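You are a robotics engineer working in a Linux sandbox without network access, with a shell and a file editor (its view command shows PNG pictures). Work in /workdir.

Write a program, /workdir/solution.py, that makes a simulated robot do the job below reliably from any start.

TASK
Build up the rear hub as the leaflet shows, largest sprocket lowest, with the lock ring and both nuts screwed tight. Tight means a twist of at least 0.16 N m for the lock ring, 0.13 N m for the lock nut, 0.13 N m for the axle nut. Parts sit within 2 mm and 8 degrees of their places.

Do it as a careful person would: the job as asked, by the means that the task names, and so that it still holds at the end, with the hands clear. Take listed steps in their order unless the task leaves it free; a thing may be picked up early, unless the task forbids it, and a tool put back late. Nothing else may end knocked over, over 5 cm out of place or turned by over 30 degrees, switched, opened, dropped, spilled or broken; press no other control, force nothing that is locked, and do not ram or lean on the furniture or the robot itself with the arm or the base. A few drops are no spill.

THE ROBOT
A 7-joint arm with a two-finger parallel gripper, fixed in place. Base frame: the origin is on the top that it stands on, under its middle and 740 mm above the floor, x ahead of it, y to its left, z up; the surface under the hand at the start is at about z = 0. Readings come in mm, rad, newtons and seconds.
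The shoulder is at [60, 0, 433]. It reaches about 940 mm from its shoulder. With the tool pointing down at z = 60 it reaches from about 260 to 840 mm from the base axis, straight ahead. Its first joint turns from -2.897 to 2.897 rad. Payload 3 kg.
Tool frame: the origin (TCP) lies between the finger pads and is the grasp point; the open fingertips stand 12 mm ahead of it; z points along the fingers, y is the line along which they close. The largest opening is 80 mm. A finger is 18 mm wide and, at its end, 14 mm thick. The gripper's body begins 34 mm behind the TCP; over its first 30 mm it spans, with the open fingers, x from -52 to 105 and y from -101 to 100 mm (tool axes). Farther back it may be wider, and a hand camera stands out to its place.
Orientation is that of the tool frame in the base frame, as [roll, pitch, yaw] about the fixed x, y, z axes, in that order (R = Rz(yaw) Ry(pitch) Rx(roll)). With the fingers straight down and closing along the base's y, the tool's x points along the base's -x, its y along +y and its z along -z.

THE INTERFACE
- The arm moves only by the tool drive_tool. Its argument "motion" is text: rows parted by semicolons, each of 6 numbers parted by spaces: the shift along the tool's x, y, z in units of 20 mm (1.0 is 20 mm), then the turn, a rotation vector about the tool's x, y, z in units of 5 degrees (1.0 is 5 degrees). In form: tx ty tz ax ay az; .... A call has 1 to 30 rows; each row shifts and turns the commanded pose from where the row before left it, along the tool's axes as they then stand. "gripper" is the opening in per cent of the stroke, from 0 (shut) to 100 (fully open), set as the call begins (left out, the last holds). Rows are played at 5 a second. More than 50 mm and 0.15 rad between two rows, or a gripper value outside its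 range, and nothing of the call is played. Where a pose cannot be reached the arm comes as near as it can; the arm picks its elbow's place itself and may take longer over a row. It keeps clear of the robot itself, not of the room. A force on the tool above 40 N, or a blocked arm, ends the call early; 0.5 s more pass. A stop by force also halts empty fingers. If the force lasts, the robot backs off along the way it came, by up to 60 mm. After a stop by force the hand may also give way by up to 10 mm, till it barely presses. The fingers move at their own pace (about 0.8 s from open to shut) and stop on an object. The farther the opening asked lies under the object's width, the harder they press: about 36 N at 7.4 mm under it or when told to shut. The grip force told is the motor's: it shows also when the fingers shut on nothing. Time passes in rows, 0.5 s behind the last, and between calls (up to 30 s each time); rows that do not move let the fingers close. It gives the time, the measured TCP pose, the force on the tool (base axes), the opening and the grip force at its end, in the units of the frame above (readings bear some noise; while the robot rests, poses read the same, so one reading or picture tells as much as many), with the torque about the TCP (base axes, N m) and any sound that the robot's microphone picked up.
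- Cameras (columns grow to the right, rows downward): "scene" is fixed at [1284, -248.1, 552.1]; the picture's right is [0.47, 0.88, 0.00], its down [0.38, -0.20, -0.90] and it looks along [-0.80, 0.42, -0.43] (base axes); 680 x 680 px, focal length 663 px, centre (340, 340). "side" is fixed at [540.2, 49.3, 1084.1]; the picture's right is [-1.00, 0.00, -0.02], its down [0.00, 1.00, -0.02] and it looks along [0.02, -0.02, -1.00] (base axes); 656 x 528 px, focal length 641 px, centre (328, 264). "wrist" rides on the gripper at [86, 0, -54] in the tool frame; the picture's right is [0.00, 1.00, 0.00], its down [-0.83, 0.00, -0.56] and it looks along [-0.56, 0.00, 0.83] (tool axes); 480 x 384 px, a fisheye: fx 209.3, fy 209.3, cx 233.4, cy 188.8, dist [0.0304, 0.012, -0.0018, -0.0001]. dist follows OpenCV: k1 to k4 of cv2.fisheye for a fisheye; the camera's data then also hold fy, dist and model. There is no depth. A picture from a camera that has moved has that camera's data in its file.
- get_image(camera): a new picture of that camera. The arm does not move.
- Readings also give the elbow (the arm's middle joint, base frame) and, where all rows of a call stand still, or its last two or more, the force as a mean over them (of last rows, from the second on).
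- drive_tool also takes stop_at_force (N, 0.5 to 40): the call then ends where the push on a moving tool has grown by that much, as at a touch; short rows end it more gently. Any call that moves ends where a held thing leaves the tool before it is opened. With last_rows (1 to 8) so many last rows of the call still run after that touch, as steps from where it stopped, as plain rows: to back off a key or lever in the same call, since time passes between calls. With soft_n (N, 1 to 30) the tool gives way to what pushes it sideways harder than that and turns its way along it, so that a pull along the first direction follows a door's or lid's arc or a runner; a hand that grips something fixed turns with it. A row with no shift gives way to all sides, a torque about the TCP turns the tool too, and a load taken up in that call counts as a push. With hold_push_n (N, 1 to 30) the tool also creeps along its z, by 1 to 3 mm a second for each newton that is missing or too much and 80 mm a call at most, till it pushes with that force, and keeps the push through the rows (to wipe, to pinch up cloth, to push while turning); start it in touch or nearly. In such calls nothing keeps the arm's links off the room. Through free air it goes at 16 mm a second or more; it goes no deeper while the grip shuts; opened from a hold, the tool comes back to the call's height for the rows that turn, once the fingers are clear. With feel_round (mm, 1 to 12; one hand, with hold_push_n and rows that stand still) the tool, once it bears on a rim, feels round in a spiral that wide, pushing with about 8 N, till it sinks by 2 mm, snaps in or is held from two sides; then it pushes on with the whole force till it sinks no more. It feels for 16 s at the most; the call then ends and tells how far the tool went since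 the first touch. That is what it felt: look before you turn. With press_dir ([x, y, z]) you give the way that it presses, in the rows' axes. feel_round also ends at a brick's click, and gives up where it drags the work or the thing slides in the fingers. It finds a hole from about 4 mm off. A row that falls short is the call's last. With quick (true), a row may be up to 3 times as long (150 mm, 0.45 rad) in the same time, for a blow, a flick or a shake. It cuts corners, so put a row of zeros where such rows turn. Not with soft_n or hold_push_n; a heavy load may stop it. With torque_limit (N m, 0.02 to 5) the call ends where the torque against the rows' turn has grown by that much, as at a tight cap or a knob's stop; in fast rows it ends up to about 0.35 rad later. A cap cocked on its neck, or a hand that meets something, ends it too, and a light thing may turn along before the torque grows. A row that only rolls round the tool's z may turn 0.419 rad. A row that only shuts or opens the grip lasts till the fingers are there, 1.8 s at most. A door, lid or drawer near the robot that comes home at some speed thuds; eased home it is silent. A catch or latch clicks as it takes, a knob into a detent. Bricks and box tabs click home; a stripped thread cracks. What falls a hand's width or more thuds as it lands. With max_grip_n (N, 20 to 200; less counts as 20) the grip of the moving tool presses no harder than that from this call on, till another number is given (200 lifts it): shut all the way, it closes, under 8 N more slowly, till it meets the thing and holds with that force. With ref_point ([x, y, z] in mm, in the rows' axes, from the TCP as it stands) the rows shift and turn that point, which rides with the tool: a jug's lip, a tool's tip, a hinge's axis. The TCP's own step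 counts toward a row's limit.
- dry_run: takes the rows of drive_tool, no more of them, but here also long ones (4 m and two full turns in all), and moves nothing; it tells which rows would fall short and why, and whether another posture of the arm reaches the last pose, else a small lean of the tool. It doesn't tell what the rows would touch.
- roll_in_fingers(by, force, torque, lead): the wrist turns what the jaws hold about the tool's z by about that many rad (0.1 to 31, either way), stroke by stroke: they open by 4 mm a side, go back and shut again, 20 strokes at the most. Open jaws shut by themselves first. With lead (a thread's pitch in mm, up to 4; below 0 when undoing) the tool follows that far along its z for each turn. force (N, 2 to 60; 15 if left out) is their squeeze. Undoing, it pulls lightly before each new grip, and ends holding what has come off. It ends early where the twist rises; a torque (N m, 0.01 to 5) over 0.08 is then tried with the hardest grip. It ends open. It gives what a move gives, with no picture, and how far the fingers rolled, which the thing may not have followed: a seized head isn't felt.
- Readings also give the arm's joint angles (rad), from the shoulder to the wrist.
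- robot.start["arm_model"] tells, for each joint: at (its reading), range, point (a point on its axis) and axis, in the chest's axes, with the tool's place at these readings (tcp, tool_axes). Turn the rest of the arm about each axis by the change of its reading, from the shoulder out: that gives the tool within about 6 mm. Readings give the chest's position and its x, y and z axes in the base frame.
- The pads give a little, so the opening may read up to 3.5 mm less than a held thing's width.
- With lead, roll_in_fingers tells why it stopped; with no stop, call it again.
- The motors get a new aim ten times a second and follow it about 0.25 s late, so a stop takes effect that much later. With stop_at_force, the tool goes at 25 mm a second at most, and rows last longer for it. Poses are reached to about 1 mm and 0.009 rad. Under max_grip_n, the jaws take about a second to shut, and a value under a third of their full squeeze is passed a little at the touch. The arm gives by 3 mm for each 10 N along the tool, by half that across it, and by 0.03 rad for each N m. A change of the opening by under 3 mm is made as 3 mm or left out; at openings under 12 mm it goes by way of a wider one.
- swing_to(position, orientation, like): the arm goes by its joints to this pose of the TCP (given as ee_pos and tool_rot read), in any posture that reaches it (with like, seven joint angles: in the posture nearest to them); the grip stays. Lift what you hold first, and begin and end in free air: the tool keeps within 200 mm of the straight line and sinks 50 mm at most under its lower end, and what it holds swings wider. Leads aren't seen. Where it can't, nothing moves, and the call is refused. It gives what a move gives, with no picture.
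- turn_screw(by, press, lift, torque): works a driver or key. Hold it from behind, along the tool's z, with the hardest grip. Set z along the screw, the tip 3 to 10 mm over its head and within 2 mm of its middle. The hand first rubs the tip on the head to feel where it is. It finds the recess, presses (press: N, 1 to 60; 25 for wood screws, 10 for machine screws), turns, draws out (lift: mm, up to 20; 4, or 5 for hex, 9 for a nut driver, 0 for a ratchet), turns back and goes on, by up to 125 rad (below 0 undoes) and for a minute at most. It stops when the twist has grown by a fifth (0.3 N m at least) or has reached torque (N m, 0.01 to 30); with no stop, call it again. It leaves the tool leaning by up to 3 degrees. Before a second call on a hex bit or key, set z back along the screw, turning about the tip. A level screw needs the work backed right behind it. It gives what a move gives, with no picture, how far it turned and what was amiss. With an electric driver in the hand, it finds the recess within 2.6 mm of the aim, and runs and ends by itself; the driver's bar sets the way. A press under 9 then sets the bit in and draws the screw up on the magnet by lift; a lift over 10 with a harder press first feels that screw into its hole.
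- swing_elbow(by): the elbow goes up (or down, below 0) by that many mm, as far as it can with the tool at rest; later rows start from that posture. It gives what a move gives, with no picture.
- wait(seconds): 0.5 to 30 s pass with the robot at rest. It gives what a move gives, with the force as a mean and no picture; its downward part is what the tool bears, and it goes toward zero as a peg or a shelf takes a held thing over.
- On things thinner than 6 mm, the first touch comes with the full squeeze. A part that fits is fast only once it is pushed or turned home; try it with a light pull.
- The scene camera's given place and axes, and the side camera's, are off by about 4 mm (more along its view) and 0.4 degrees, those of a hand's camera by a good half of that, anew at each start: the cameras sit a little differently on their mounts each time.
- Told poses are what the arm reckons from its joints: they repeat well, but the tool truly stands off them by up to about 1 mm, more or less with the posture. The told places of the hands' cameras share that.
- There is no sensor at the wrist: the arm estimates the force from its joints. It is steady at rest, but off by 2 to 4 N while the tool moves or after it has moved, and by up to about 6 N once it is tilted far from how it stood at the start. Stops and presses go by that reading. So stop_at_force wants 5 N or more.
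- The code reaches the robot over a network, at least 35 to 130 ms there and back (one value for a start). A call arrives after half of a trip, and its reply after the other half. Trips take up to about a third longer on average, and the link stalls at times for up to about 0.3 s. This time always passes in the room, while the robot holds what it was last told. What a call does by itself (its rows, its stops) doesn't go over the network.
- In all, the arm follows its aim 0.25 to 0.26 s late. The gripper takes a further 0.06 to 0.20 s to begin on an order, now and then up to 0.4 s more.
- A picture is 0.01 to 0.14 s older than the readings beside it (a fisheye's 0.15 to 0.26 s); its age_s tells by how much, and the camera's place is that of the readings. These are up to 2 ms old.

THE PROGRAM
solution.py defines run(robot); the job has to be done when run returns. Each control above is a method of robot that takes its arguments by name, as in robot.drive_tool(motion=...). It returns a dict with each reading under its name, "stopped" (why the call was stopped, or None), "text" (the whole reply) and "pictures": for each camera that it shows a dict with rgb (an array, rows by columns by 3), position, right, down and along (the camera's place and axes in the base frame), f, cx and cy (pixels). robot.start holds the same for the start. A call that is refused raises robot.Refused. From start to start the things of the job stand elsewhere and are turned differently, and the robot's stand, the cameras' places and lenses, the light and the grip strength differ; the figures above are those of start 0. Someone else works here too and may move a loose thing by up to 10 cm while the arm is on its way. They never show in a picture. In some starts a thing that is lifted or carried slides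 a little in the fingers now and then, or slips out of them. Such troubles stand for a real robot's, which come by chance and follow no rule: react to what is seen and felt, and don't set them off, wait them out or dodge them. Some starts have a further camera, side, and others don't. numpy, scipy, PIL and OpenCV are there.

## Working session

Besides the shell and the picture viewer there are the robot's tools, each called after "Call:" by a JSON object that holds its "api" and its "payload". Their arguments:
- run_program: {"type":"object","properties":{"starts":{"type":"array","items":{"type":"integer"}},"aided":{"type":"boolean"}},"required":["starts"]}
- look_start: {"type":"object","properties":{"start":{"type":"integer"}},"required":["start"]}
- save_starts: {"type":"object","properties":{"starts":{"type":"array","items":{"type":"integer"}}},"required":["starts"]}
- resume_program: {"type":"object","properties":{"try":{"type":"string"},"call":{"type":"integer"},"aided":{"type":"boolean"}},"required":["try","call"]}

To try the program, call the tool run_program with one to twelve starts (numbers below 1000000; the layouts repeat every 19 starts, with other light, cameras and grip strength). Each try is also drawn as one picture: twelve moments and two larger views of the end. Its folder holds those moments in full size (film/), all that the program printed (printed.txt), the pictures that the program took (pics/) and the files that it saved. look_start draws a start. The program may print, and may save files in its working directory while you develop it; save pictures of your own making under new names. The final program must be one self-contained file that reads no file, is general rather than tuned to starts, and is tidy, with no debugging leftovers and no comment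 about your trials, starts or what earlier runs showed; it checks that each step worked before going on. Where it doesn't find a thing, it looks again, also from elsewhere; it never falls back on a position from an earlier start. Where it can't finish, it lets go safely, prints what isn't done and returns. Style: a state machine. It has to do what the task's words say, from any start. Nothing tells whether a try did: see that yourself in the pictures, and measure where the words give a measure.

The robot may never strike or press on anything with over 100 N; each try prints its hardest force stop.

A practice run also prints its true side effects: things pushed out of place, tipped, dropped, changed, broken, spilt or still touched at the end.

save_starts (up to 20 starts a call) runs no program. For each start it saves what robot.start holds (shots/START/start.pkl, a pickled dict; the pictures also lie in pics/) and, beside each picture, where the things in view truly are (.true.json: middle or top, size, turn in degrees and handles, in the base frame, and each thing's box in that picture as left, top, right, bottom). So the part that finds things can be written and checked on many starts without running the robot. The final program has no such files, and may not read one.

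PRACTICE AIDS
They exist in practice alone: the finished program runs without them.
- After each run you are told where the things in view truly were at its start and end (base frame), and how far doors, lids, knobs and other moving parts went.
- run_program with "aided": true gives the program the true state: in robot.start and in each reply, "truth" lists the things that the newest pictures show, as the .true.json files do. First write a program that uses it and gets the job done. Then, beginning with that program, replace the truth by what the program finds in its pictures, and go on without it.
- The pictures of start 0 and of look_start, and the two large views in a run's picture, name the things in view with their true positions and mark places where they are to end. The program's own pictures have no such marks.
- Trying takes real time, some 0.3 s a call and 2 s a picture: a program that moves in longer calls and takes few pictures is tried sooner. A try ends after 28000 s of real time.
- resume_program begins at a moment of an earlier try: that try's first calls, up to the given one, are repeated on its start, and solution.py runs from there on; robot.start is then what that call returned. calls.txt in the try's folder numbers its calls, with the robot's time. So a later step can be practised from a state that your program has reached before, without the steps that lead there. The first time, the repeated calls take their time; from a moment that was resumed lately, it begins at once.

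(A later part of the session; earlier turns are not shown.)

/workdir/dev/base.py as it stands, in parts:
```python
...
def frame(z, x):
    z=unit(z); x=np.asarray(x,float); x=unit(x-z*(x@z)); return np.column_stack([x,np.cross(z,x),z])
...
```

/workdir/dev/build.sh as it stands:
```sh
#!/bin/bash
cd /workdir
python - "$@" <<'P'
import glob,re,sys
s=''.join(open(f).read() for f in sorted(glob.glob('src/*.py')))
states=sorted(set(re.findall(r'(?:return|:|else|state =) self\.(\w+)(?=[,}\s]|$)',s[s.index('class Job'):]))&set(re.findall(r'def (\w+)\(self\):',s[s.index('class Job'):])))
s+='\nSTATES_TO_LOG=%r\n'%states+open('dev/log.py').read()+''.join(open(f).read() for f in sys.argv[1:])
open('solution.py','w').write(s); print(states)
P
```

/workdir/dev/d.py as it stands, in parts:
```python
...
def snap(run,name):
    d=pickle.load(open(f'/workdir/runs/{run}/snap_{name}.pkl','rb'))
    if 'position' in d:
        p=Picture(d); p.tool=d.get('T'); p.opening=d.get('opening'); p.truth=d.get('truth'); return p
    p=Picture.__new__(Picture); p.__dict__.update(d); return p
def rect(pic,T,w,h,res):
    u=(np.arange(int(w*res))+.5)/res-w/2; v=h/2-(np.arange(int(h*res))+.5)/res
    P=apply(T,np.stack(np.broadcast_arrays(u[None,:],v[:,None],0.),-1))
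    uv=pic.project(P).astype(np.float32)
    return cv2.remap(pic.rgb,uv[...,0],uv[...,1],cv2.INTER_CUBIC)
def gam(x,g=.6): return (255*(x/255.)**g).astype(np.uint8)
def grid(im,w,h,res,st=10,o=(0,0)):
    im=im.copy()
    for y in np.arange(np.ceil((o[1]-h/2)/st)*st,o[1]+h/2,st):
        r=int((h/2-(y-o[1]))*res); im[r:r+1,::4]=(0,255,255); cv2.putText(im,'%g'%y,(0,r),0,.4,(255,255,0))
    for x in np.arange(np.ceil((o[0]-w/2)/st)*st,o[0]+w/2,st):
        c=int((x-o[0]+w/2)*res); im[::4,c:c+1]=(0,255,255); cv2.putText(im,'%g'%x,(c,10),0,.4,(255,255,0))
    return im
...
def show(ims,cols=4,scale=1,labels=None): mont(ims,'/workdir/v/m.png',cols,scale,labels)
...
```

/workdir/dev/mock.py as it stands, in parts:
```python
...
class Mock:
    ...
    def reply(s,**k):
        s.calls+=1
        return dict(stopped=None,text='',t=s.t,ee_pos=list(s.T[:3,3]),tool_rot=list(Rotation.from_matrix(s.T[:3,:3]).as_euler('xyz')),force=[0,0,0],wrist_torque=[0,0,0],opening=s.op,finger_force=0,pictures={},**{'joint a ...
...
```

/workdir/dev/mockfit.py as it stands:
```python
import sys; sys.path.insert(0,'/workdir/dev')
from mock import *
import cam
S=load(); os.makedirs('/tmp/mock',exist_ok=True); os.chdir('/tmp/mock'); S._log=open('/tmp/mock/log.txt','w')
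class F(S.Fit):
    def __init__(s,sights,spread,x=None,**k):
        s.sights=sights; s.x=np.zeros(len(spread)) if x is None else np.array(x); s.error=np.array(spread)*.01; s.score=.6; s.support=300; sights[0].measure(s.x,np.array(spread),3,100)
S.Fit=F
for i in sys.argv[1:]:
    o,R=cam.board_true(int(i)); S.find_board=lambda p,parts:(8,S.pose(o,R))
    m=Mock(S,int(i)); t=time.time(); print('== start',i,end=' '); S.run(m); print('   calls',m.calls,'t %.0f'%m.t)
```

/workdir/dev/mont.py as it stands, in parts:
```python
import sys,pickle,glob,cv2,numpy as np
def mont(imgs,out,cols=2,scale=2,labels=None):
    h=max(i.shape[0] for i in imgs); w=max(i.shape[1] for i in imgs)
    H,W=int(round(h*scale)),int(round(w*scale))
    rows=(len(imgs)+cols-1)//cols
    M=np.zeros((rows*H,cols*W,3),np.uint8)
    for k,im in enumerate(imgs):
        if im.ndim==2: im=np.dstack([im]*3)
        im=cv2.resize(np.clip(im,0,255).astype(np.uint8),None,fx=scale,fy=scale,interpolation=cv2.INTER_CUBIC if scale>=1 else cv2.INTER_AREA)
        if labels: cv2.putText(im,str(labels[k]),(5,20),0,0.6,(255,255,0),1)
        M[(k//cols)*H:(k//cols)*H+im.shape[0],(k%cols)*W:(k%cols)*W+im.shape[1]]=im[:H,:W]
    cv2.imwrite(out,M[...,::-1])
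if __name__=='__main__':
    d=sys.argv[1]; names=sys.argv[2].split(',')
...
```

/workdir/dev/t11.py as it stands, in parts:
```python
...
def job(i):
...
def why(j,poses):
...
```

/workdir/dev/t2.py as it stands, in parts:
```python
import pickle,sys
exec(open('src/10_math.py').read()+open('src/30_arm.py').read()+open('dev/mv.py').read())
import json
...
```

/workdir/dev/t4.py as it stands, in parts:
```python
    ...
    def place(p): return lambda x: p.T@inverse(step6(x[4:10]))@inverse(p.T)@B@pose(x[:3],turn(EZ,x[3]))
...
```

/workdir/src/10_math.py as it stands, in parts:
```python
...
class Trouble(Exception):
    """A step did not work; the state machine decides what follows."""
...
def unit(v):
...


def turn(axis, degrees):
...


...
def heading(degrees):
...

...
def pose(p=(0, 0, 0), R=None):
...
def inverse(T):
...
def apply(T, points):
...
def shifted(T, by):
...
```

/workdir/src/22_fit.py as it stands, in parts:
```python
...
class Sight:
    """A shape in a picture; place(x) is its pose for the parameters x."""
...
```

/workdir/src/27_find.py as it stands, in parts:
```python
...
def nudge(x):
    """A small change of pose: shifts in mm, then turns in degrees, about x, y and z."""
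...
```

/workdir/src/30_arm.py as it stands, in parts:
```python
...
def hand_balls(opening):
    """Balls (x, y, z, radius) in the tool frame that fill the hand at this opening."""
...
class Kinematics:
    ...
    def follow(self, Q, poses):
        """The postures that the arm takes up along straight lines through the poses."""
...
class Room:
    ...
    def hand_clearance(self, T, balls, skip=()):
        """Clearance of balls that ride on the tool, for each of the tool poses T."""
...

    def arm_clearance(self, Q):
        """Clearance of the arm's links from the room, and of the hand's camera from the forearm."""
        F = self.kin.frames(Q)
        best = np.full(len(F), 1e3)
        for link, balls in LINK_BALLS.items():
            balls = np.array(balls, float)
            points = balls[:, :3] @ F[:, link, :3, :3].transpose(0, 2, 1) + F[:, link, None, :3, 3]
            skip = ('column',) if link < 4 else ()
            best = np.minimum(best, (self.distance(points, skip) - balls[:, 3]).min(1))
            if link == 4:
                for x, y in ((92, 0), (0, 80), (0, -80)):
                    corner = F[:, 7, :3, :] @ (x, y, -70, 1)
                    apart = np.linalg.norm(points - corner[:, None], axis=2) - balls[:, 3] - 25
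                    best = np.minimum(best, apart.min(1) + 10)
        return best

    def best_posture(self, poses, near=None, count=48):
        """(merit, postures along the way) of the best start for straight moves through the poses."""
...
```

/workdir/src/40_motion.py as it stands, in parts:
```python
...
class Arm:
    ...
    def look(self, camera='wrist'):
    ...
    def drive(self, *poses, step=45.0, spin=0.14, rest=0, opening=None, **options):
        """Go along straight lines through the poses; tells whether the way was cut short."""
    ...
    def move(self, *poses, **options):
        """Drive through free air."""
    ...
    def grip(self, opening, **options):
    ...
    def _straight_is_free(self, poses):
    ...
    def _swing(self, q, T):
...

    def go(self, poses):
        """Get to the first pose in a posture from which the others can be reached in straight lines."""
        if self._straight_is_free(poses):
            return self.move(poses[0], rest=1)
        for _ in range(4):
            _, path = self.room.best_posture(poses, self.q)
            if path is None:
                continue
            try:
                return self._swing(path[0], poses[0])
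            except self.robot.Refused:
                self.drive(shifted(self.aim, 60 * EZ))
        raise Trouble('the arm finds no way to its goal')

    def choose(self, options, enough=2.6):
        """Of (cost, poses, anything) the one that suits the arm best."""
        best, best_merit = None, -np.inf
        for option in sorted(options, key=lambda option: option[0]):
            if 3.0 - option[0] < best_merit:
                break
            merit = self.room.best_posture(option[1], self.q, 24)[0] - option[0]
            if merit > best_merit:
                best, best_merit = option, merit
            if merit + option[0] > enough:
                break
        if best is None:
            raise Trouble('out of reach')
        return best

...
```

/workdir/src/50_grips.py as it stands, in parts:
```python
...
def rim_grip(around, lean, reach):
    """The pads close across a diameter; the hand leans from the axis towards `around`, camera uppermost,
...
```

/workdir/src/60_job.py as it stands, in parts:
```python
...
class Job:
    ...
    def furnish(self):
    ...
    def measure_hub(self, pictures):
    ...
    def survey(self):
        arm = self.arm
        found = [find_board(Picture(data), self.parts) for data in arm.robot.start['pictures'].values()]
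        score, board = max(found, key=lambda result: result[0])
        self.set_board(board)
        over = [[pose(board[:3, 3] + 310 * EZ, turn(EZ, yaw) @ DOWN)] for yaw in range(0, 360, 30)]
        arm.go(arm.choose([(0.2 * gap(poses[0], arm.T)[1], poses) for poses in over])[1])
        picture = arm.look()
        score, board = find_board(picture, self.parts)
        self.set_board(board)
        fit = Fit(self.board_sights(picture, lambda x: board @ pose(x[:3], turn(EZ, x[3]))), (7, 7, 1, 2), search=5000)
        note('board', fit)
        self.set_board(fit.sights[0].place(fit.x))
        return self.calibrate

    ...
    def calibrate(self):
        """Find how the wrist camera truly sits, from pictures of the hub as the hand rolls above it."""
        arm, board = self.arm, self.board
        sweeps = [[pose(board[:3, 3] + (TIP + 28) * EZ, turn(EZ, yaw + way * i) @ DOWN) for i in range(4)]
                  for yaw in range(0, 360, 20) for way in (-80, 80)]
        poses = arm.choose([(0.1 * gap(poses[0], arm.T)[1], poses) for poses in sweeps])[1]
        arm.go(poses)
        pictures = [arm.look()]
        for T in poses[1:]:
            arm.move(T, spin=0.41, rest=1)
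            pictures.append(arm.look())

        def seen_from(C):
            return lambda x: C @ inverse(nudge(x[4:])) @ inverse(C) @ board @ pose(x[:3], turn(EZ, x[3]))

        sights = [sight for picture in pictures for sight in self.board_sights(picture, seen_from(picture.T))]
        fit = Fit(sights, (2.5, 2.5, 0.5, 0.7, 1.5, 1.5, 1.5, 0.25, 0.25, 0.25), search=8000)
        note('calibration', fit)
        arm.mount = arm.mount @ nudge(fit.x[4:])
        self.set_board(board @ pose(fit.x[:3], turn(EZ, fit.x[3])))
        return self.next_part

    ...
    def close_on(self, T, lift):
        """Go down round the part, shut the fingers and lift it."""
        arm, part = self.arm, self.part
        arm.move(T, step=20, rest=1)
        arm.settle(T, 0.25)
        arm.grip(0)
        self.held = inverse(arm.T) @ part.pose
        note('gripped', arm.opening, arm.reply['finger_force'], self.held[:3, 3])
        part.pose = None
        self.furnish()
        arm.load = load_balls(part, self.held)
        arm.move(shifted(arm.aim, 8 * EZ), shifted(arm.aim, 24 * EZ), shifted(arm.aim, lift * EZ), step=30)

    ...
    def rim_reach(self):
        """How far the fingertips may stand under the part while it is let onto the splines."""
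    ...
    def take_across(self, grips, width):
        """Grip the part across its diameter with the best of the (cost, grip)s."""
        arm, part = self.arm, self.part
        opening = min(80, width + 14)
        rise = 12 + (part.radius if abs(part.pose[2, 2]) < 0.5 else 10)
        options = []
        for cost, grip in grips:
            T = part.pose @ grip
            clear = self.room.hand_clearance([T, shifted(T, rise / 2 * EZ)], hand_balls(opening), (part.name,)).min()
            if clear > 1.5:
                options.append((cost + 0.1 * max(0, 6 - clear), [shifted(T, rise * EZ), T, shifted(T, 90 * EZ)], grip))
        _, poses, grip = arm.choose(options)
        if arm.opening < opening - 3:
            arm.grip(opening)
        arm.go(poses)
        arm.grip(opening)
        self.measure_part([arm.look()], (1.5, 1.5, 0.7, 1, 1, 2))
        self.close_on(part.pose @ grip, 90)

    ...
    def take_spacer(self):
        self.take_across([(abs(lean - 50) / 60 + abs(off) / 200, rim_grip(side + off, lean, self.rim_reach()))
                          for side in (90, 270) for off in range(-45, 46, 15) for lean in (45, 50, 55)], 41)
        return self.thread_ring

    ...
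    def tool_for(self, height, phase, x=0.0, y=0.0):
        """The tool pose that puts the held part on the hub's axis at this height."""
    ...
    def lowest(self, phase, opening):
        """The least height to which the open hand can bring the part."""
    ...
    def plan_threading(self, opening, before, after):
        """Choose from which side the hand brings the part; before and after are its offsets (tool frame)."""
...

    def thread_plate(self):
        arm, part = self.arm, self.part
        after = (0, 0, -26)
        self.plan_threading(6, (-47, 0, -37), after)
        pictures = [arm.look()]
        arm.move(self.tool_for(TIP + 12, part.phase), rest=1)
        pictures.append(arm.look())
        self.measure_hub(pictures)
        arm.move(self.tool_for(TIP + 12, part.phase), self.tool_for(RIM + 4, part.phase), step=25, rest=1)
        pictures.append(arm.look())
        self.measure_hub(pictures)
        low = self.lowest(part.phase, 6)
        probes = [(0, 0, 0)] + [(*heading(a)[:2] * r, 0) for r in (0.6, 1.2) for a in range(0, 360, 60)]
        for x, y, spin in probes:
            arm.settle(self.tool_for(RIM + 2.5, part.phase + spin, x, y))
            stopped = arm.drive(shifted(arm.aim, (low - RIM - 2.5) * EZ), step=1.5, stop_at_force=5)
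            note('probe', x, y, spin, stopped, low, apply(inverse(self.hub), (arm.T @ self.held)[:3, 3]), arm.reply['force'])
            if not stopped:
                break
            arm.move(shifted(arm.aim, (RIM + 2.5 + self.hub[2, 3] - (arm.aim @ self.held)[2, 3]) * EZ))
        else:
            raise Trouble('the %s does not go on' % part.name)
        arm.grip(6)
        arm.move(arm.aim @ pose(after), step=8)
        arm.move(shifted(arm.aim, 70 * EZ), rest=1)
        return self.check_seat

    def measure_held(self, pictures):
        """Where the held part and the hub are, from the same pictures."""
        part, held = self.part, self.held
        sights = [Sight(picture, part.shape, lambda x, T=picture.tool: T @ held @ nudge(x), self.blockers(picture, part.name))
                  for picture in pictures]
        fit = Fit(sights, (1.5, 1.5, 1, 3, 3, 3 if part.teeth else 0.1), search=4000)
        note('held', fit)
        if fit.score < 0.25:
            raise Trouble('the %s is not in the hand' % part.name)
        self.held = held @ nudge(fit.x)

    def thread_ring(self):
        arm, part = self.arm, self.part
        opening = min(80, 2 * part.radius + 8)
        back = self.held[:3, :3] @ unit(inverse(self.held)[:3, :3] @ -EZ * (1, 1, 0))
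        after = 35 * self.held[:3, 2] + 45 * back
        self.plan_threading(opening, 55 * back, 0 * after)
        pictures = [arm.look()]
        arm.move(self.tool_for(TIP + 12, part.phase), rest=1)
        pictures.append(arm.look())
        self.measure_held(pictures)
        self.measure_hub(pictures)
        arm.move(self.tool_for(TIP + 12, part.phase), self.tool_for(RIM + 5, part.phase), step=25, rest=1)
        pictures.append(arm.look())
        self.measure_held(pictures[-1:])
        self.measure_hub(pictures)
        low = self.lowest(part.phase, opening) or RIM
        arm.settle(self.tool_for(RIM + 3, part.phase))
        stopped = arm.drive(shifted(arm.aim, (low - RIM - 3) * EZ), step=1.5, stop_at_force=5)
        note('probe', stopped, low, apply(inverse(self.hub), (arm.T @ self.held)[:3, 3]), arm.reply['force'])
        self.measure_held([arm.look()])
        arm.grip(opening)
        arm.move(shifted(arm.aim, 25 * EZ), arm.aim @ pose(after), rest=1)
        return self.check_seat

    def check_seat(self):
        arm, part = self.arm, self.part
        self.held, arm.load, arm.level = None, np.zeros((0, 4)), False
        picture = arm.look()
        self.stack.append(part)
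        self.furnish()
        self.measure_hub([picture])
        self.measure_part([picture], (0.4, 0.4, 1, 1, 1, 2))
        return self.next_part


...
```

View /workdir/v/m.png

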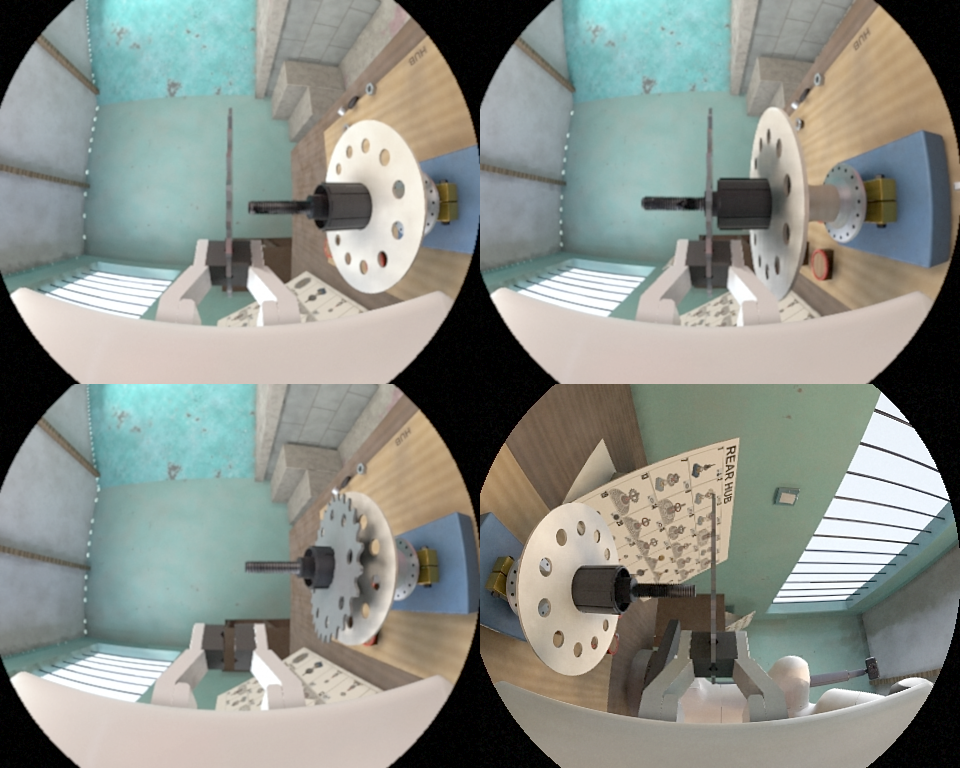

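```bash
cd /workdir; cat > dev/t12.py <<'P'
exec(open('/workdir/dev/t11.py').read().split("if __name__")[0])
def note(*a): pass
j=job(6)
for p in j.parts[:2]: p.phase=0; j.stack.append(p)
j.furnish(); j.part=j.parts[2]
part=j.part
for side in (90,270):
  for off in range(-45,46,15):
    out=[]
    for lean in (45,50,55):
        g=rim_grip(side+off,lean,j.rim_reach()); T=part.pose@g
        c=j.room.hand_clearance([T,shifted(T,11*EZ),shifted(T,22*EZ),shifted(T,60*EZ),shifted(T,90*EZ)],hand_balls(55),(part.name,))
        out.append('%s %s'%(c.round(0),why(j,[shifted(T,22*EZ),T,shifted(T,90*EZ)]) if c[:2].min()>1.5 else ''))
    print(side+off,out)
P
python dev/t12.py
```

```text
45 ['[-4.  1.  6. 24. 38.] ', '[-10.  -5.   0.  18.  32.] ', '[-15. -10.  -5.  13.  27.] ']
60 ['[ 0.  5. 11. 28. 43.] ', '[-6. -1.  5. 22. 37.] ', '[-15. -10.  -5.  13.  27.] ']
75 ['[-4.  1.  6. 24. 38.] ', '[-15.  -9.  -4.  14.  28.] ', '[-24. -19. -14.   4.  18.] ']
90 ['[-7. -2.  3. 21. 35.] ', '[-18. -12.  -7.  11.  25.] ', '[-28. -23. -17.   0.  15.] ']
105 ['[-13.  -8.  -3.   6.  24.] ', '[-23. -18. -13.   5.  19.] ', '[-33. -28. -23.  -5.   9.] ']
120 ['[-18. -13.  -8.  -7.   6.] ', '[-28. -23. -17.  -5.   3.] ', '[-37. -32. -27.  -9.   1.] ']
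135 ['[-15. -10. -12. -21.   4.] ', '[-24. -19. -14. -21.  -0.] ', '[-33. -27. -22. -17.  -4.] ']
225 ['[-44. -43. -32. -10.  -7.] ', '[-36. -47. -40. -20. -13.] ', '[-33. -41. -48. -28. -18.] ']
240 ['[-44. -41. -31. -12. -11.] ', '[-36. -47. -40. -20. -16.] ', '[-27. -37. -48. -28. -18.] ']
255 ['[-23. -26. -23. -19. -11.] ', '[-25. -24. -25. -21.  -9.] ', '[-25. -23. -25. -21. -12.] ']
270 ['[-17. -26. -17. -21.   4.] ', '[-25. -16. -25. -21.  -1.] ', '[-19. -23. -17. -21.  -5.] ']
285 ['[-12.  -3. -14. -21.   4.] ', '[-11.  -6.  -9. -21.  -0.] ', '[ -9.  -5.  -3. -21.  -4.] ']
300 ['[  6.   1.  -7. -19.   4.] ', '[  2.   8.  -1. -20.  -0.] c59 s0.33 n0.29', '[ -0.   5.   5. -17.  -4.] ']
315 ['[ 9. 12. 14. -5. 10.] no IK', '[ 5. 12. 19. -5.  9.] c59 s0.00 n0.36', '[-0.  9. 17. -4.  8.] ']
```

```bash
cd /workdir; python - <<'P'
def sub(f,a,b):
    s=open(f).read(); assert a in s,(f,a); open(f,'w').write(s.replace(a,b,1))
def cut(f,a,b,new):
    s=open(f).read(); i=s.index(a); k=s.index(b,i); open(f,'w').write(s[:i]+new+s[k:])
sub('src/30_arm.py',"""    def arm_clearance(self, Q):""",'''    def escape(self, T, balls):
        """The nearest pose in the open from which a straight line leads to T."""
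        here = self.hand_clearance(T, balls)[0]
        best, best_merit = T, min(here, 26)
        ways = [EZ, -T[:3, 2], EZ - T[:3, 2]] + [heading(a) + 0.6 * EZ for a in range(0, 360, 45)]
        steps = np.arange(6, 130, 8)
        for way in unit(ways) if here < 24 else ():
            clear = self.hand_clearance([shifted(T, way * step) for step in steps], balls)
            merit = np.where(np.cumprod(clear > min(here - 0.5, 8)), np.minimum(clear, 28) - 0.04 * steps, -np.inf)
            if merit.max() > best_merit:
                best, best_merit = shifted(T, way * steps[merit.argmax()]), merit.max()
        return best

    def arm_clearance(self, Q):''')
cut('src/40_motion.py',"    def go(self, poses):","    def choose(",'''    def go(self, poses):
        """Get to the first pose in a posture from which the others can be reached in straight lines."""
        if self._straight_is_free(poses):
            return self.move(poses[0], rest=1)
        balls = self.balls()
        out = self.room.escape(self.aim, balls)
        if out is not self.aim and self.kin.follow(self.q[None], [self.aim, out])[1][0]:
            self.move(out)
        way = [self.room.escape(poses[0], balls)] + list(poses)
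        if self._straight_is_free(way):
            return self.move(*way[:2], rest=1)
        for attempt in range(5):
            lead = way if attempt < 3 else way[1:]
            _, path = self.room.best_posture(lead, self.q)
            if path is None:
                continue
            try:
                self._swing(path[0], lead[0])
            except self.robot.Refused:
                self.drive(shifted(self.aim, 50 * EZ))
                continue
            return self.move(poses[0], rest=1)
        raise Trouble('the arm finds no way to its goal')

''')
f='src/60_job.py'
sub(f,"""board @ pose(x[:3], turn(EZ, x[3]))), (7, 7, 1, 2), search=5000)""","""board @ pose(x[:3], turn(EZ, x[3]))), (7, 7, 0.01, 2), search=5000)""")
sub(f,"(2.5, 2.5, 0.5, 0.7, 1.5,","(2.5, 2.5, 0.2, 0.7, 1.5,")
sub(f,"""        arm.move(shifted(arm.aim, 8 * EZ), shifted(arm.aim, 24 * EZ), shifted(arm.aim, lift * EZ), step=30)""",
"""        arm.move(*[shifted(arm.aim, share * lift * EZ) for share in (0.1, 0.3, 1)], step=30)""")
sub(f,"""            clear = self.room.hand_clearance([T, shifted(T, rise / 2 * EZ)], hand_balls(opening), (part.name,)).min()
            if clear > 1.5:
                options.append((cost + 0.1 * max(0, 6 - clear), [shifted(T, rise * EZ), T, shifted(T, 90 * EZ)], grip))""",
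"""            way = [shifted(T, height * EZ) for height in np.linspace(0, rise, 4)]
            clear = self.room.hand_clearance(way, hand_balls(opening), (part.name,)).min()
            if clear > 1.5:
                options.append((cost + 0.1 * max(0, 6 - clear), [way[-1], T], grip))""")
sub(f,"self.close_on(part.pose @ grip, 90)","self.close_on(part.pose @ grip, rise)")
sub(f,"""abs(off) / 200, rim_grip(side + off, lean, self.rim_reach()))
                          for side in (90, 270) for off in range(-45, 46, 15) for lean in (45, 50, 55)], 41)""",
"""abs(off) / 200, rim_grip(side + off, lean, self.rim_reach()))
                          for side in (90, 270) for off in (0, 15, -15, 30, -30, 45, -45, 90) for lean in (45, 50, 55)], 41)""")
cut(f,"    def thread_plate(self):","    def measure_held(",'''    def held_on_hub(self):
        """Where the held part's origin is in the hub's frame."""
        return apply(inverse(self.hub), (self.arm.T @ self.held)[:3, 3])

    def sink(self, goal, **options):
        """Lower the held part to a point in the hub's frame, making up for the arm's last sideways error."""
        arm = self.arm
        way = self.hub[:3, :3] @ (goal - self.held_on_hub())
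        return arm.drive(shifted(arm.aim, way), **options)

    def work_onto_splines(self, low, probes):
        """Try the (x, y, turn) offsets in turn until the held part slides down the freehub."""
        arm, part = self.arm, self.part
        enough = max(low + 1.0, 156.0)
        for x, y, spin in probes:
            arm.move(self.tool_for(RIM + 7, part.phase + spin, x, y), step=4)
            arm.move(self.tool_for(RIM + 5, part.phase + spin, x, y), rest=1)
            a = self.held_on_hub()
            self.sink((x, y, RIM + 2.8), rest=1)
            b = self.held_on_hub()
            self.sink((x, y, RIM + 2.8), rest=1) if np.hypot(*(b[:2] - (x, y))) > 0.3 else None
            c = self.held_on_hub()
            slack = arm.aim @ inverse(arm.T)
            note('probe', x, y, spin, 'low', low, a, b, c)
            height = RIM + 2
            for _ in range(5):
                stopped = arm.drive(shifted(arm.aim, (low - self.held_on_hub()[2]) * EZ), step=1.5, stop_at_force=6)
                note('   ->', stopped, self.held_on_hub(), arm.reply['force'])
                before, height = height, self.held_on_hub()[2]
                if not stopped or height < low + 1:
                    return
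                if height > before - 0.7:
                    break
                arm.move(shifted(slack @ arm.T, 0.8 * EZ), rest=1)
            if height < enough:
                return
        raise Trouble('the %s does not go on' % part.name)

    def thread_plate(self):
        arm, part = self.arm, self.part
        after = (0, 0, -26)
        self.plan_threading(6, (-47, 0, -37), after)
        pictures = [arm.look()]
        arm.move(self.tool_for(TIP + 12, part.phase), rest=1)
        pictures.append(arm.look())
        self.measure_hub(pictures)
        arm.move(self.tool_for(TIP + 12, part.phase), self.tool_for(RIM + 8, part.phase), step=25, rest=1)
        pictures.append(arm.look())
        arm.look('scene')
        self.measure_hub(pictures)
        probes = [(0, 0, 0)] + [(*heading(a)[:2] * r, 0) for r in (0.9, 1.8) for a in range(0, 360, 60)]
        self.work_onto_splines(max(self.lowest(part.phase, 6), 150), probes)
        arm.grip(6)
        released = arm.aim
        arm.move(released @ pose(after), step=8)
        over = shifted(released @ pose((0, 0, -10)), 22 * EZ)
        arm.move(shifted(arm.aim, 22 * EZ), over, opening=1, rest=1)
        arm.look()
        stopped = arm.drive(shifted(over, (self.hub[2, 3] + part.seat + 18 - over[2, 3]) * EZ), step=4, stop_at_force=8)
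        note('tap', stopped, arm.T[2, 3] - part.seat)
        arm.move(shifted(released @ pose((0, 0, -20)), 45 * EZ), rest=1)
        return self.check_seat

''')
cut(f,"        low = self.lowest(part.phase, opening) or RIM","        arm.grip(opening)\n        arm.move(shifted(arm.aim, 25","""        probes = [(0, 0, 0)] + [(*heading(a)[:2] * 0.9, 0) for a in range(0, 360, 60)]
        self.work_onto_splines(self.lowest(part.phase, opening) or RIM, probes)
        self.measure_held([arm.look()])
""")
sub(f,"self.tool_for(RIM + 5, part.phase), step=25, rest=1)\n        pictures.append(arm.look())\n        self.measure_held","self.tool_for(RIM + 8, part.phase), step=25, rest=1)\n        pictures.append(arm.look())\n        self.measure_held")
cut(f,"    def check_seat(self):","def note(",'''    def find_on_freehub(self, pictures):
        """The part's pose in the hub's frame: on its seat or caught higher up."""
        part, fits = self.part, []
        blockers = [self.blockers(picture, part.name) for picture in pictures]
        for height in np.arange(part.seat, RIM + 4, 3.0):
            start = self.hub @ pose((0, 0, height), turn(EZ, part.phase))
            tilt = 1.0 if height == part.seat else 5.0
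            sights = [Sight(picture, part.shape, lambda x, T=start: T @ nudge(x), solids) for picture, solids in zip(pictures, blockers)]
            fits.append(Fit(sights, (0.4, 0.4, 1.2, tilt, tilt, 1.5), search=600, rounds=2, most=400))
        best = max(fits, key=lambda fit: fit.score)
        note('seat', best, np.array([fit.score for fit in fits]))
        if best.score < 0.22:
            raise Trouble('the %s is not on the hub' % part.name)
        return inverse(self.hub) @ best.sights[0].place(best.x)

    def check_seat(self):
        arm, part = self.arm, self.part
        self.held, arm.load, arm.level = None, np.zeros((0, 4)), False
        picture = arm.look()
        part.pose = self.hub @ pose((0, 0, part.seat))
        self.furnish()
        self.measure_hub([picture])
        found = self.find_on_freehub([picture])
        part.pose = self.hub @ found
        self.furnish()
        if found[2, 3] > part.seat + 1.6:
            return self.press_down
        self.stack.append(part)
        self.furnish()
        return self.next_part

    def press_down(self):
        """Push a part that has caught on the splines down, one finger on its high side."""
        arm, part = self.arm, self.part
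        self.presses = getattr(self, 'presses', 0) + 1
        if self.presses > 8:
            raise Trouble('too many presses')
        found, opening = inverse(self.hub) @ part.pose, 38
        options = []
        for around, lean in itertools.product(range(0, 360, 15), (45, 55)):
            R = rim_grip(around, lean, 5)[:3, :3]
            tips = pose(-R @ (-9, 0, 12), R)
            above, deep = (self.hub @ shifted(tips, height * EZ) for height in (RIM + 14, part.seat + part.above))
            if self.room.hand_clearance([above, shifted(deep, 3 * EZ)], hand_balls(opening), (part.name,)).min() > 0.5:
                options.append((abs(unit(found[:2, 2]) @ heading(around)[:2]), [above, deep], None))
        _, (above, deep), _ = arm.choose(options)
        arm.grip(opening)
        arm.go([above, deep])
        stopped = arm.drive(deep, step=3, stop_at_force=14)
        note('press', stopped, arm.T[2, 3] - deep[2, 3])
        arm.move(above, rest=1)
        return self.check_seat


''')
P
dev/build.sh; time python dev/mockfit.py 6 12 0
```

```text
['calibrate', 'check_seat', 'next_part', 'pinch_plate', 'press_down', 'survey', 'take_cog', 'take_spacer', 'thread_plate', 'thread_ring']
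== start 6 sol.Trouble: out of reach
stack 2 real 7
   calls 57 t 87
== start 12 stack 14 real 39
   calls 352 t 494
== start 0 stack 14 real 30
   calls 333 t 474
real	1m17.327s
user	1m16.101s
sys	0m1.120s
```

```bash
cd /workdir; sed -i 's/for side in (90,270):/for side in (0,):/; s/range(-45,46,15)/range(-60,76,15)/; s/for lean in (45,50,55)/for lean in (35,40,45,50)/; s/,shifted(T,60\*EZ),shifted(T,90\*EZ)\]/]/; s/,T,shifted(T,90\*EZ)\]/,T]/' dev/t12.py; python dev/t12.py; python - <<'P'
exec(open('/workdir/dev/d.py').read())
p=snap('011_start0',2); b=p.board
ims=[]
for n in (1,2,3,4,5):
    p=snap('011_start0',n)
    b=snap('011_start0',6).board
    ims.append(grid(gam(rect(p,b@pose((110,3,25)),60,60,5)),60,60,5,10))
show(ims,5)
P
```

```text
-60 ['[  0. -10. -17.] ', '[  5.  -4. -12.] ', '[ 6.  1. -7.] ', '[ 2.  8. -1.] c67 s0.35 n0.37']
-45 ['[9. 8. 4.] c71 s0.04 n0.39', '[ 9. 12.  9.] no IK', '[ 9. 12. 14.] no IK', '[ 5. 12. 19.] c59 s0.04 n0.39']
-30 ['[ 7.  9. 18.] no follow', '[ 7.  9. 18.] no IK', '[ 7.  9. 18.] no IK', '[ 2.  9. 18.] no IK']
-15 ['[ 7.  9. 18.] c68 s0.14 n0.38', '[ 7.  9. 18.] c69 s0.10 n0.38', '[ 4.  9. 18.] c59 s0.11 n0.38', '[-2.  9. 18.] ']
0 ['[ 2.  7. 12.] c68 s0.36 n0.39', '[ 1.  6. 11.] ', '[-1.  4.  9.] ', '[-3.  2.  8.] ']
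15 ['[-4.  1.  7.] ', '[-6. -0.  5.] ', '[-7. -2.  3.] ', '[-9. -4.  1.] ']
30 ['[-3.  2.  7.] ', '[-5. -0.  5.] ', '[-8. -2.  3.] ', '[-10.  -5.   1.] ']
45 ['[ 3.  8. 14.] c33 s0.53 n0.44', '[ 1.  6. 11.] ', '[-4.  1.  6.] ', '[-10.  -5.   0.] ']
60 ['[ 9. 15. 22.] c15 s0.60 n0.46', '[ 6. 12. 17.] c-4 s0.63 n0.45', '[ 0.  5. 11.] ', '[-6. -1.  5.] ']
75 ['[ 9. 15. 20.] c2 s0.67 n0.45', '[ 6. 12. 17.] c-18 s0.71 n0.45', '[-4.  1.  6.] ', '[-15.  -9.  -4.] ']
```

View /workdir/v/m.png

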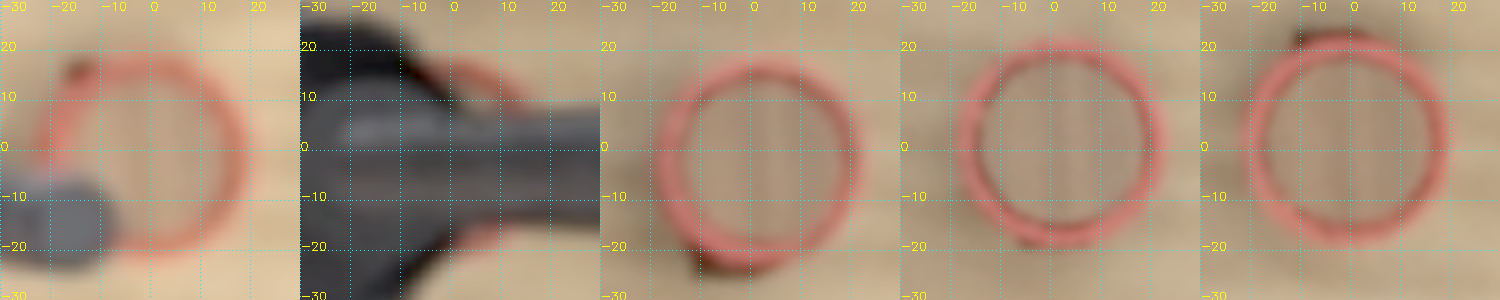

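```bash
cd /workdir; python - <<'P'
def sub(f,a,b):
    s=open(f).read(); assert a in s,(f,a); open(f,'w').write(s.replace(a,b,1))
f='src/60_job.py'
sub(f,"45, -45, 90) for lean in (45, 50, 55)]","45, -45) for lean in (42, 46, 50, 55)]")
sub(f,"< 0.5 else 10)","< 0.5 else 2)")
P
dev/build.sh; time python dev/mockfit.py 6
```

```text
['calibrate', 'check_seat', 'next_part', 'pinch_plate', 'press_down', 'survey', 'take_cog', 'take_spacer', 'thread_plate', 'thread_ring']
== start 6 stack 14 real 46
   calls 351 t 494
real	0m46.940s
user	0m46.426s
sys	0m0.592s
```

Call:
{"api": "run_program", "payload": {"starts": [0,4,6,10,17], "aided": true}}

```text
start 0: the program ran to its end; ended at 338 s after 292 calls; force stops 0; side effects: none; picture: runs/012_start0/film.png
truly, at the start (base frame, mm): spoke guard middle [345.0, 170.0, 71.0], turned 0.0 degrees; twenty-eight tooth sprocket middle [315.0, 120.0, 67.0], turned 0.0 degrees; sprocket spacer middle [630.0, 153.0, 27.0], turned 0.0 degrees; twenty-four tooth sprocket middle [380.0, 73.0, 59.0], turned 0.0 degrees; sprocket spacer middle [705.0, 153.0, 27.0], turned 0.0 degrees; twenty-one tooth sprocket middle [295.0, 33.0, 53.0], turned 0.0 degrees; sprocket spacer middle [780.0, 153.0, 27.0], turned 0.0 degrees; eighteen tooth sprocket middle [390.0, -3.0, 47.0], turned 0.0 degrees; sprocket spacer middle [630.0, 78.0, 27.0], turned 0.0 degrees; sixteen tooth sprocket middle [295.0, -35.0, 43.0], turned 0.0 degrees; sprocket spacer middle [705.0, 78.0, 27.0], turned 0.0 degrees; fourteen tooth sprocket middle [390.0, -70.0, 39.0], turned 0.0 degrees; sprocket spacer middle [780.0, 78.0, 27.0], turned 0.0 degrees; twelve tooth sprocket middle [305.0, -85.0, 35.0], turned 0.0 degrees; dust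 seal middle [678.0, -110.0, 11.0], turned -9.0 degrees; axle sleeve middle [723.0, -114.0, 10.0], turned 45.0 degrees
truly, at the end (base frame, mm): spoke guard middle [520.0, 75.0, 128.0], turned 60.0 degrees; twenty-eight tooth sprocket middle [520.0, 75.0, 130.0], turned 80.0 degrees; sprocket spacer middle [520.0, 75.0, 132.0], turned 0.0 degrees; twenty-four tooth sprocket middle [520.0, 75.0, 135.0], turned 81.0 degrees; sprocket spacer middle [520.0, 75.0, 137.0], turned 0.0 degrees; twenty-one tooth sprocket middle [516.0, 76.0, 158.0], turned 79.0 degrees; sprocket spacer middle [780.0, 153.0, 27.0], turned 0.0 degrees; eighteen tooth sprocket middle [390.0, -3.0, 47.0], turned 0.0 degrees; sprocket spacer middle [630.0, 78.0, 27.0], turned 0.0 degrees; sixteen tooth sprocket middle [295.0, -35.0, 43.0], turned 0.0 degrees; sprocket spacer middle [705.0, 78.0, 27.0], turned 0.0 degrees; fourteen tooth sprocket middle [390.0, -70.0, 39.0], turned 0.0 degrees; sprocket spacer middle [780.0, 78.0, 27.0], turned 0.0 degrees; twelve tooth sprocket middle [305.0, -85.0, 35.0], turned 0.0 degrees; dust seal middle [679.0, -110.0, 11.0], turned -9.0 degrees; axle sleeve middle [723.0, -114.0, 10.0], turned 46.0 degrees
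<run_path>.Trouble: the 21 tooth sprocket is not on the hub
stack 5 real 515

start 4: the program ran to its end; ended at 440 s after 371 calls; force stops 0; side effects: none; picture: runs/012_start4/film.png
truly, at the start (base frame, mm): spoke guard middle [378.0, -619.0, 71.0], turned 135.0 degrees; twenty-eight tooth sprocket middle [435.0, -605.0, 67.0], turned 135.0 degrees; sprocket spacer middle [189.0, -405.0, 27.0], turned 135.0 degrees; twenty-four tooth sprocket middle [422.0, -525.0, 59.0], turned 135.0 degrees; sprocket spacer middle [136.0, -352.0, 27.0], turned 135.0 degrees; twenty-one tooth sprocket middle [511.0, -557.0, 53.0], turned 135.0 degrees; sprocket spacer middle [83.0, -299.0, 27.0], turned 135.0 degrees; eighteen tooth sprocket middle [469.0, -465.0, 47.0], turned 135.0 degrees; sprocket spacer middle [242.0, -352.0, 27.0], turned 135.0 degrees; sixteen tooth sprocket middle [559.0, -509.0, 43.0], turned 135.0 degrees; sprocket spacer middle [189.0, -299.0, 27.0], turned 135.0 degrees; fourteen tooth sprocket middle [516.0, -417.0, 39.0], turned 135.0 degrees; sprocket spacer middle [136.0, -246.0, 27.0], turned 135.0 degrees; twelve tooth sprocket middle [587.0, -467.0, 35.0], turned 135.0 degrees; dust seal middle [432.0, -279.0, 12.0], turned -26.0 degrees; axle sleeve middle [39.0, -293.0, 15.0], turned -175.0 degrees
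truly, at the end (base frame, mm): spoke guard middle [321.0, -428.0, 128.0], turned -66.0 degrees; twenty-eight tooth sprocket middle [321.0, -428.0, 130.0], turned -66.0 degrees; sprocket spacer middle [321.0, -428.0, 132.0], turned 135.0 degrees; twenty-four tooth sprocket middle [321.0, -428.0, 135.0], turned -65.0 degrees; sprocket spacer middle [322.0, -428.0, 137.0], turned 134.0 degrees; twenty-one tooth sprocket middle [322.0, -428.0, 140.0], turned -65.0 degrees; sprocket spacer middle [322.0, -428.0, 142.0], turned 134.0 degrees; eighteen tooth sprocket middle [469.0, -466.0, 47.0], turned 135.0 degrees; sprocket spacer middle [242.0, -352.0, 27.0], turned 135.0 degrees; sixteen tooth sprocket middle [559.0, -509.0, 43.0], turned 135.0 degrees; sprocket spacer middle [189.0, -299.0, 27.0], turned 135.0 degrees; fourteen tooth sprocket middle [516.0, -417.0, 39.0], turned 135.0 degrees; sprocket spacer middle [136.0, -246.0, 27.0], turned 135.0 degrees; twelve tooth sprocket middle [587.0, -467.0, 35.0], turned 135.0 degrees; dust seal middle [432.0, -279.0, 11.0], turned -25.0 degrees; axle sleeve middle [39.0, -294.0, 15.0], turned -175.0 degrees
<run_path>.Trouble: the arm was stopped: stopped in row 4: the held thing left the tool; the commanded pose is now the measured one
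stack 7 real 768

start 6: the program ran to its end; ended at 603 s after 468 calls; force stops 0; side effects: hub cog16 is still touched; picture: runs/012_start6/film.png
truly, at the start (base frame, mm): spoke guard middle [655.0, -220.0, 71.0], turned -180.0 degrees; twenty-eight tooth sprocket middle [685.0, -170.0, 67.0], turned -180.0 degrees; sprocket spacer middle [370.0, -203.0, 27.0], turned -180.0 degrees; twenty-four tooth sprocket middle [620.0, -123.0, 59.0], turned -180.0 degrees; sprocket spacer middle [295.0, -203.0, 27.0], turned -180.0 degrees; twenty-one tooth sprocket middle [705.0, -83.0, 53.0], turned -180.0 degrees; sprocket spacer middle [220.0, -203.0, 27.0], turned -180.0 degrees; eighteen tooth sprocket middle [610.0, -47.0, 47.0], turned -180.0 degrees; sprocket spacer middle [370.0, -128.0, 27.0], turned -180.0 degrees; sixteen tooth sprocket middle [705.0, -15.0, 43.0], turned 180.0 degrees; sprocket spacer middle [295.0, -128.0, 27.0], turned -180.0 degrees; fourteen tooth sprocket middle [610.0, 20.0, 39.0], turned -180.0 degrees; sprocket spacer middle [220.0, -128.0, 27.0], turned -180.0 degrees; twelve tooth sprocket middle [695.0, 35.0, 35.0], turned -180.0 degrees; dust seal middle [403.0, 42.0, 13.0], turned 92.0 degrees; axle sleeve middle [168.0, -230.0, 8.0], turned -92.0 degrees
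truly, at the end (base frame, mm): spoke guard middle [480.0, -125.0, 128.0], turned -21.0 degrees; twenty-eight tooth sprocket middle [480.0, -125.0, 130.0], turned -20.0 degrees; sprocket spacer middle [480.0, -125.0, 132.0], turned 175.0 degrees; twenty-four tooth sprocket middle [480.0, -125.0, 135.0], turned -20.0 degrees; sprocket spacer middle [480.0, -125.0, 137.0], turned -180.0 degrees; twenty-one tooth sprocket middle [480.0, -125.0, 140.0], turned -20.0 degrees; sprocket spacer middle [480.0, -125.0, 142.0], turned 179.0 degrees; eighteen tooth sprocket middle [480.0, -125.0, 145.0], turned -141.0 degrees; sprocket spacer middle [480.0, -125.0, 147.0], turned 178.0 degrees; sixteen tooth sprocket middle [481.0, -126.0, 161.0], turned -141.0 degrees; sprocket spacer middle [295.0, -128.0, 27.0], turned 180.0 degrees; fourteen tooth sprocket middle [610.0, 20.0, 39.0], turned 180.0 degrees; sprocket spacer middle [220.0, -128.0, 27.0], turned 180.0 degrees; twelve tooth sprocket middle [695.0, 35.0, 35.0], turned 180.0 degrees; dust seal middle [403.0, 42.0, 13.0], turned 92.0 degrees; axle sleeve middle [168.0, -230.0, 8.0], turned -92.0 degrees
<run_path>.Trouble: the 16 tooth sprocket does not go on
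stack 9 real 1065

start 10: the program ran to its end; ended at 384 s after 317 calls; force stops 0; side effects: hub spacer2 is still touched; picture: runs/012_start10/film.png
truly, at the start (base frame, mm): spoke guard middle [654.0, 343.0, 71.0], turned -135.0 degrees; twenty-eight tooth sprocket middle [640.0, 399.0, 67.0], turned -135.0 degrees; sprocket spacer middle [441.0, 153.0, 27.0], turned -135.0 degrees; twenty-four tooth sprocket middle [561.0, 387.0, 59.0], turned -135.0 degrees; sprocket spacer middle [388.0, 100.0, 27.0], turned -135.0 degrees; twenty-one tooth sprocket middle [593.0, 475.0, 53.0], turned -135.0 degrees; sprocket spacer middle [334.0, 47.0, 27.0], turned -135.0 degrees; eighteen tooth sprocket middle [500.0, 433.0, 47.0], turned -135.0 degrees; sprocket spacer middle [388.0, 206.0, 27.0], turned -135.0 degrees; sixteen tooth sprocket middle [545.0, 523.0, 43.0], turned -135.0 degrees; sprocket spacer middle [334.0, 153.0, 27.0], turned -135.0 degrees; fourteen tooth sprocket middle [453.0, 481.0, 39.0], turned -135.0 degrees; sprocket spacer middle [281.0, 100.0, 27.0], turned -135.0 degrees; twelve tooth sprocket middle [502.0, 551.0, 35.0], turned -135.0 degrees; dust seal middle [302.0, 211.0, 13.0], turned -54.0 degrees; axle sleeve middle [267.0, 310.0, 15.0], turned -134.0 degrees
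truly, at the end (base frame, mm): spoke guard middle [463.0, 286.0, 128.0], turned 85.0 degrees; twenty-eight tooth sprocket middle [463.0, 286.0, 130.0], turned 25.0 degrees; sprocket spacer middle [463.0, 286.0, 132.0], turned -136.0 degrees; twenty-four tooth sprocket middle [463.0, 286.0, 135.0], turned 24.0 degrees; sprocket spacer middle [463.0, 286.0, 137.0], turned -137.0 degrees; twenty-one tooth sprocket middle [463.0, 286.0, 140.0], turned 24.0 degrees; sprocket spacer middle [462.0, 284.0, 170.0], turned -137.0 degrees; eighteen tooth sprocket middle [500.0, 433.0, 47.0], turned -135.0 degrees; sprocket spacer middle [388.0, 206.0, 27.0], turned -135.0 degrees; sixteen tooth sprocket middle [545.0, 523.0, 43.0], turned -135.0 degrees; sprocket spacer middle [335.0, 153.0, 27.0], turned -135.0 degrees; fourteen tooth sprocket middle [453.0, 481.0, 39.0], turned -135.0 degrees; sprocket spacer middle [281.0, 100.0, 27.0], turned -135.0 degrees; twelve tooth sprocket middle [502.0, 551.0, 35.0], turned -135.0 degrees; dust seal middle [302.0, 211.0, 13.0], turned -54.0 degrees; axle sleeve middle [267.0, 310.0, 15.0], turned -134.0 degrees
<run_path>.Trouble: the hub is not where it was
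stack 6 real 593

start 17: the program ran to its end; ended at 246 s after 202 calls; force stops 0; side effects: hub spacer1 is still touched; picture: runs/012_start17/film.png
truly, at the start (base frame, mm): spoke guard middle [30.0, 345.0, 71.0], turned 90.0 degrees; twenty-eight tooth sprocket middle [80.0, 315.0, 67.0], turned 90.0 degrees; sprocket spacer middle [47.0, 630.0, 27.0], turned 90.0 degrees; twenty-four tooth sprocket middle [127.0, 380.0, 59.0], turned 90.0 degrees; sprocket spacer middle [47.0, 705.0, 27.0], turned 90.0 degrees; twenty-one tooth sprocket middle [167.0, 295.0, 53.0], turned 90.0 degrees; sprocket spacer middle [47.0, 780.0, 27.0], turned 90.0 degrees; eighteen tooth sprocket middle [203.0, 390.0, 47.0], turned 90.0 degrees; sprocket spacer middle [122.0, 630.0, 27.0], turned 90.0 degrees; sixteen tooth sprocket middle [235.0, 295.0, 43.0], turned 90.0 degrees; sprocket spacer middle [122.0, 705.0, 27.0], turned 90.0 degrees; fourteen tooth sprocket middle [270.0, 390.0, 39.0], turned 90.0 degrees; sprocket spacer middle [122.0, 780.0, 27.0], turned 90.0 degrees; twelve tooth sprocket middle [285.0, 305.0, 35.0], turned 90.0 degrees; dust seal middle [200.0, 705.0, 13.0], turned 90.0 degrees; axle sleeve middle [269.0, 556.0, 15.0], turned -170.0 degrees
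truly, at the end (base frame, mm): spoke guard middle [125.0, 520.0, 128.0], turned 131.0 degrees; twenty-eight tooth sprocket middle [125.0, 520.0, 130.0], turned 171.0 degrees; sprocket spacer middle [125.0, 520.0, 132.0], turned 90.0 degrees; twenty-four tooth sprocket middle [125.0, 520.0, 135.0], turned 131.0 degrees; sprocket spacer middle [126.0, 519.0, 172.0], turned 90.0 degrees; twenty-one tooth sprocket middle [167.0, 295.0, 53.0], turned 90.0 degrees; sprocket spacer middle [47.0, 780.0, 27.0], turned 90.0 degrees; eighteen tooth sprocket middle [203.0, 390.0, 47.0], turned 90.0 degrees; sprocket spacer middle [122.0, 630.0, 27.0], turned 90.0 degrees; sixteen tooth sprocket middle [235.0, 295.0, 43.0], turned 90.0 degrees; sprocket spacer middle [122.0, 705.0, 27.0], turned 90.0 degrees; fourteen tooth sprocket middle [270.0, 390.0, 39.0], turned 90.0 degrees; sprocket spacer middle [122.0, 780.0, 27.0], turned 90.0 degrees; twelve tooth sprocket middle [285.0, 305.0, 35.0], turned 90.0 degrees; dust seal middle [200.0, 705.0, 13.0], turned 90.0 degrees; axle sleeve middle [269.0, 556.0, 15.0], turned -170.0 degrees
<run_path>.Trouble: the hub is not where it was
stack 4 real 371
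```

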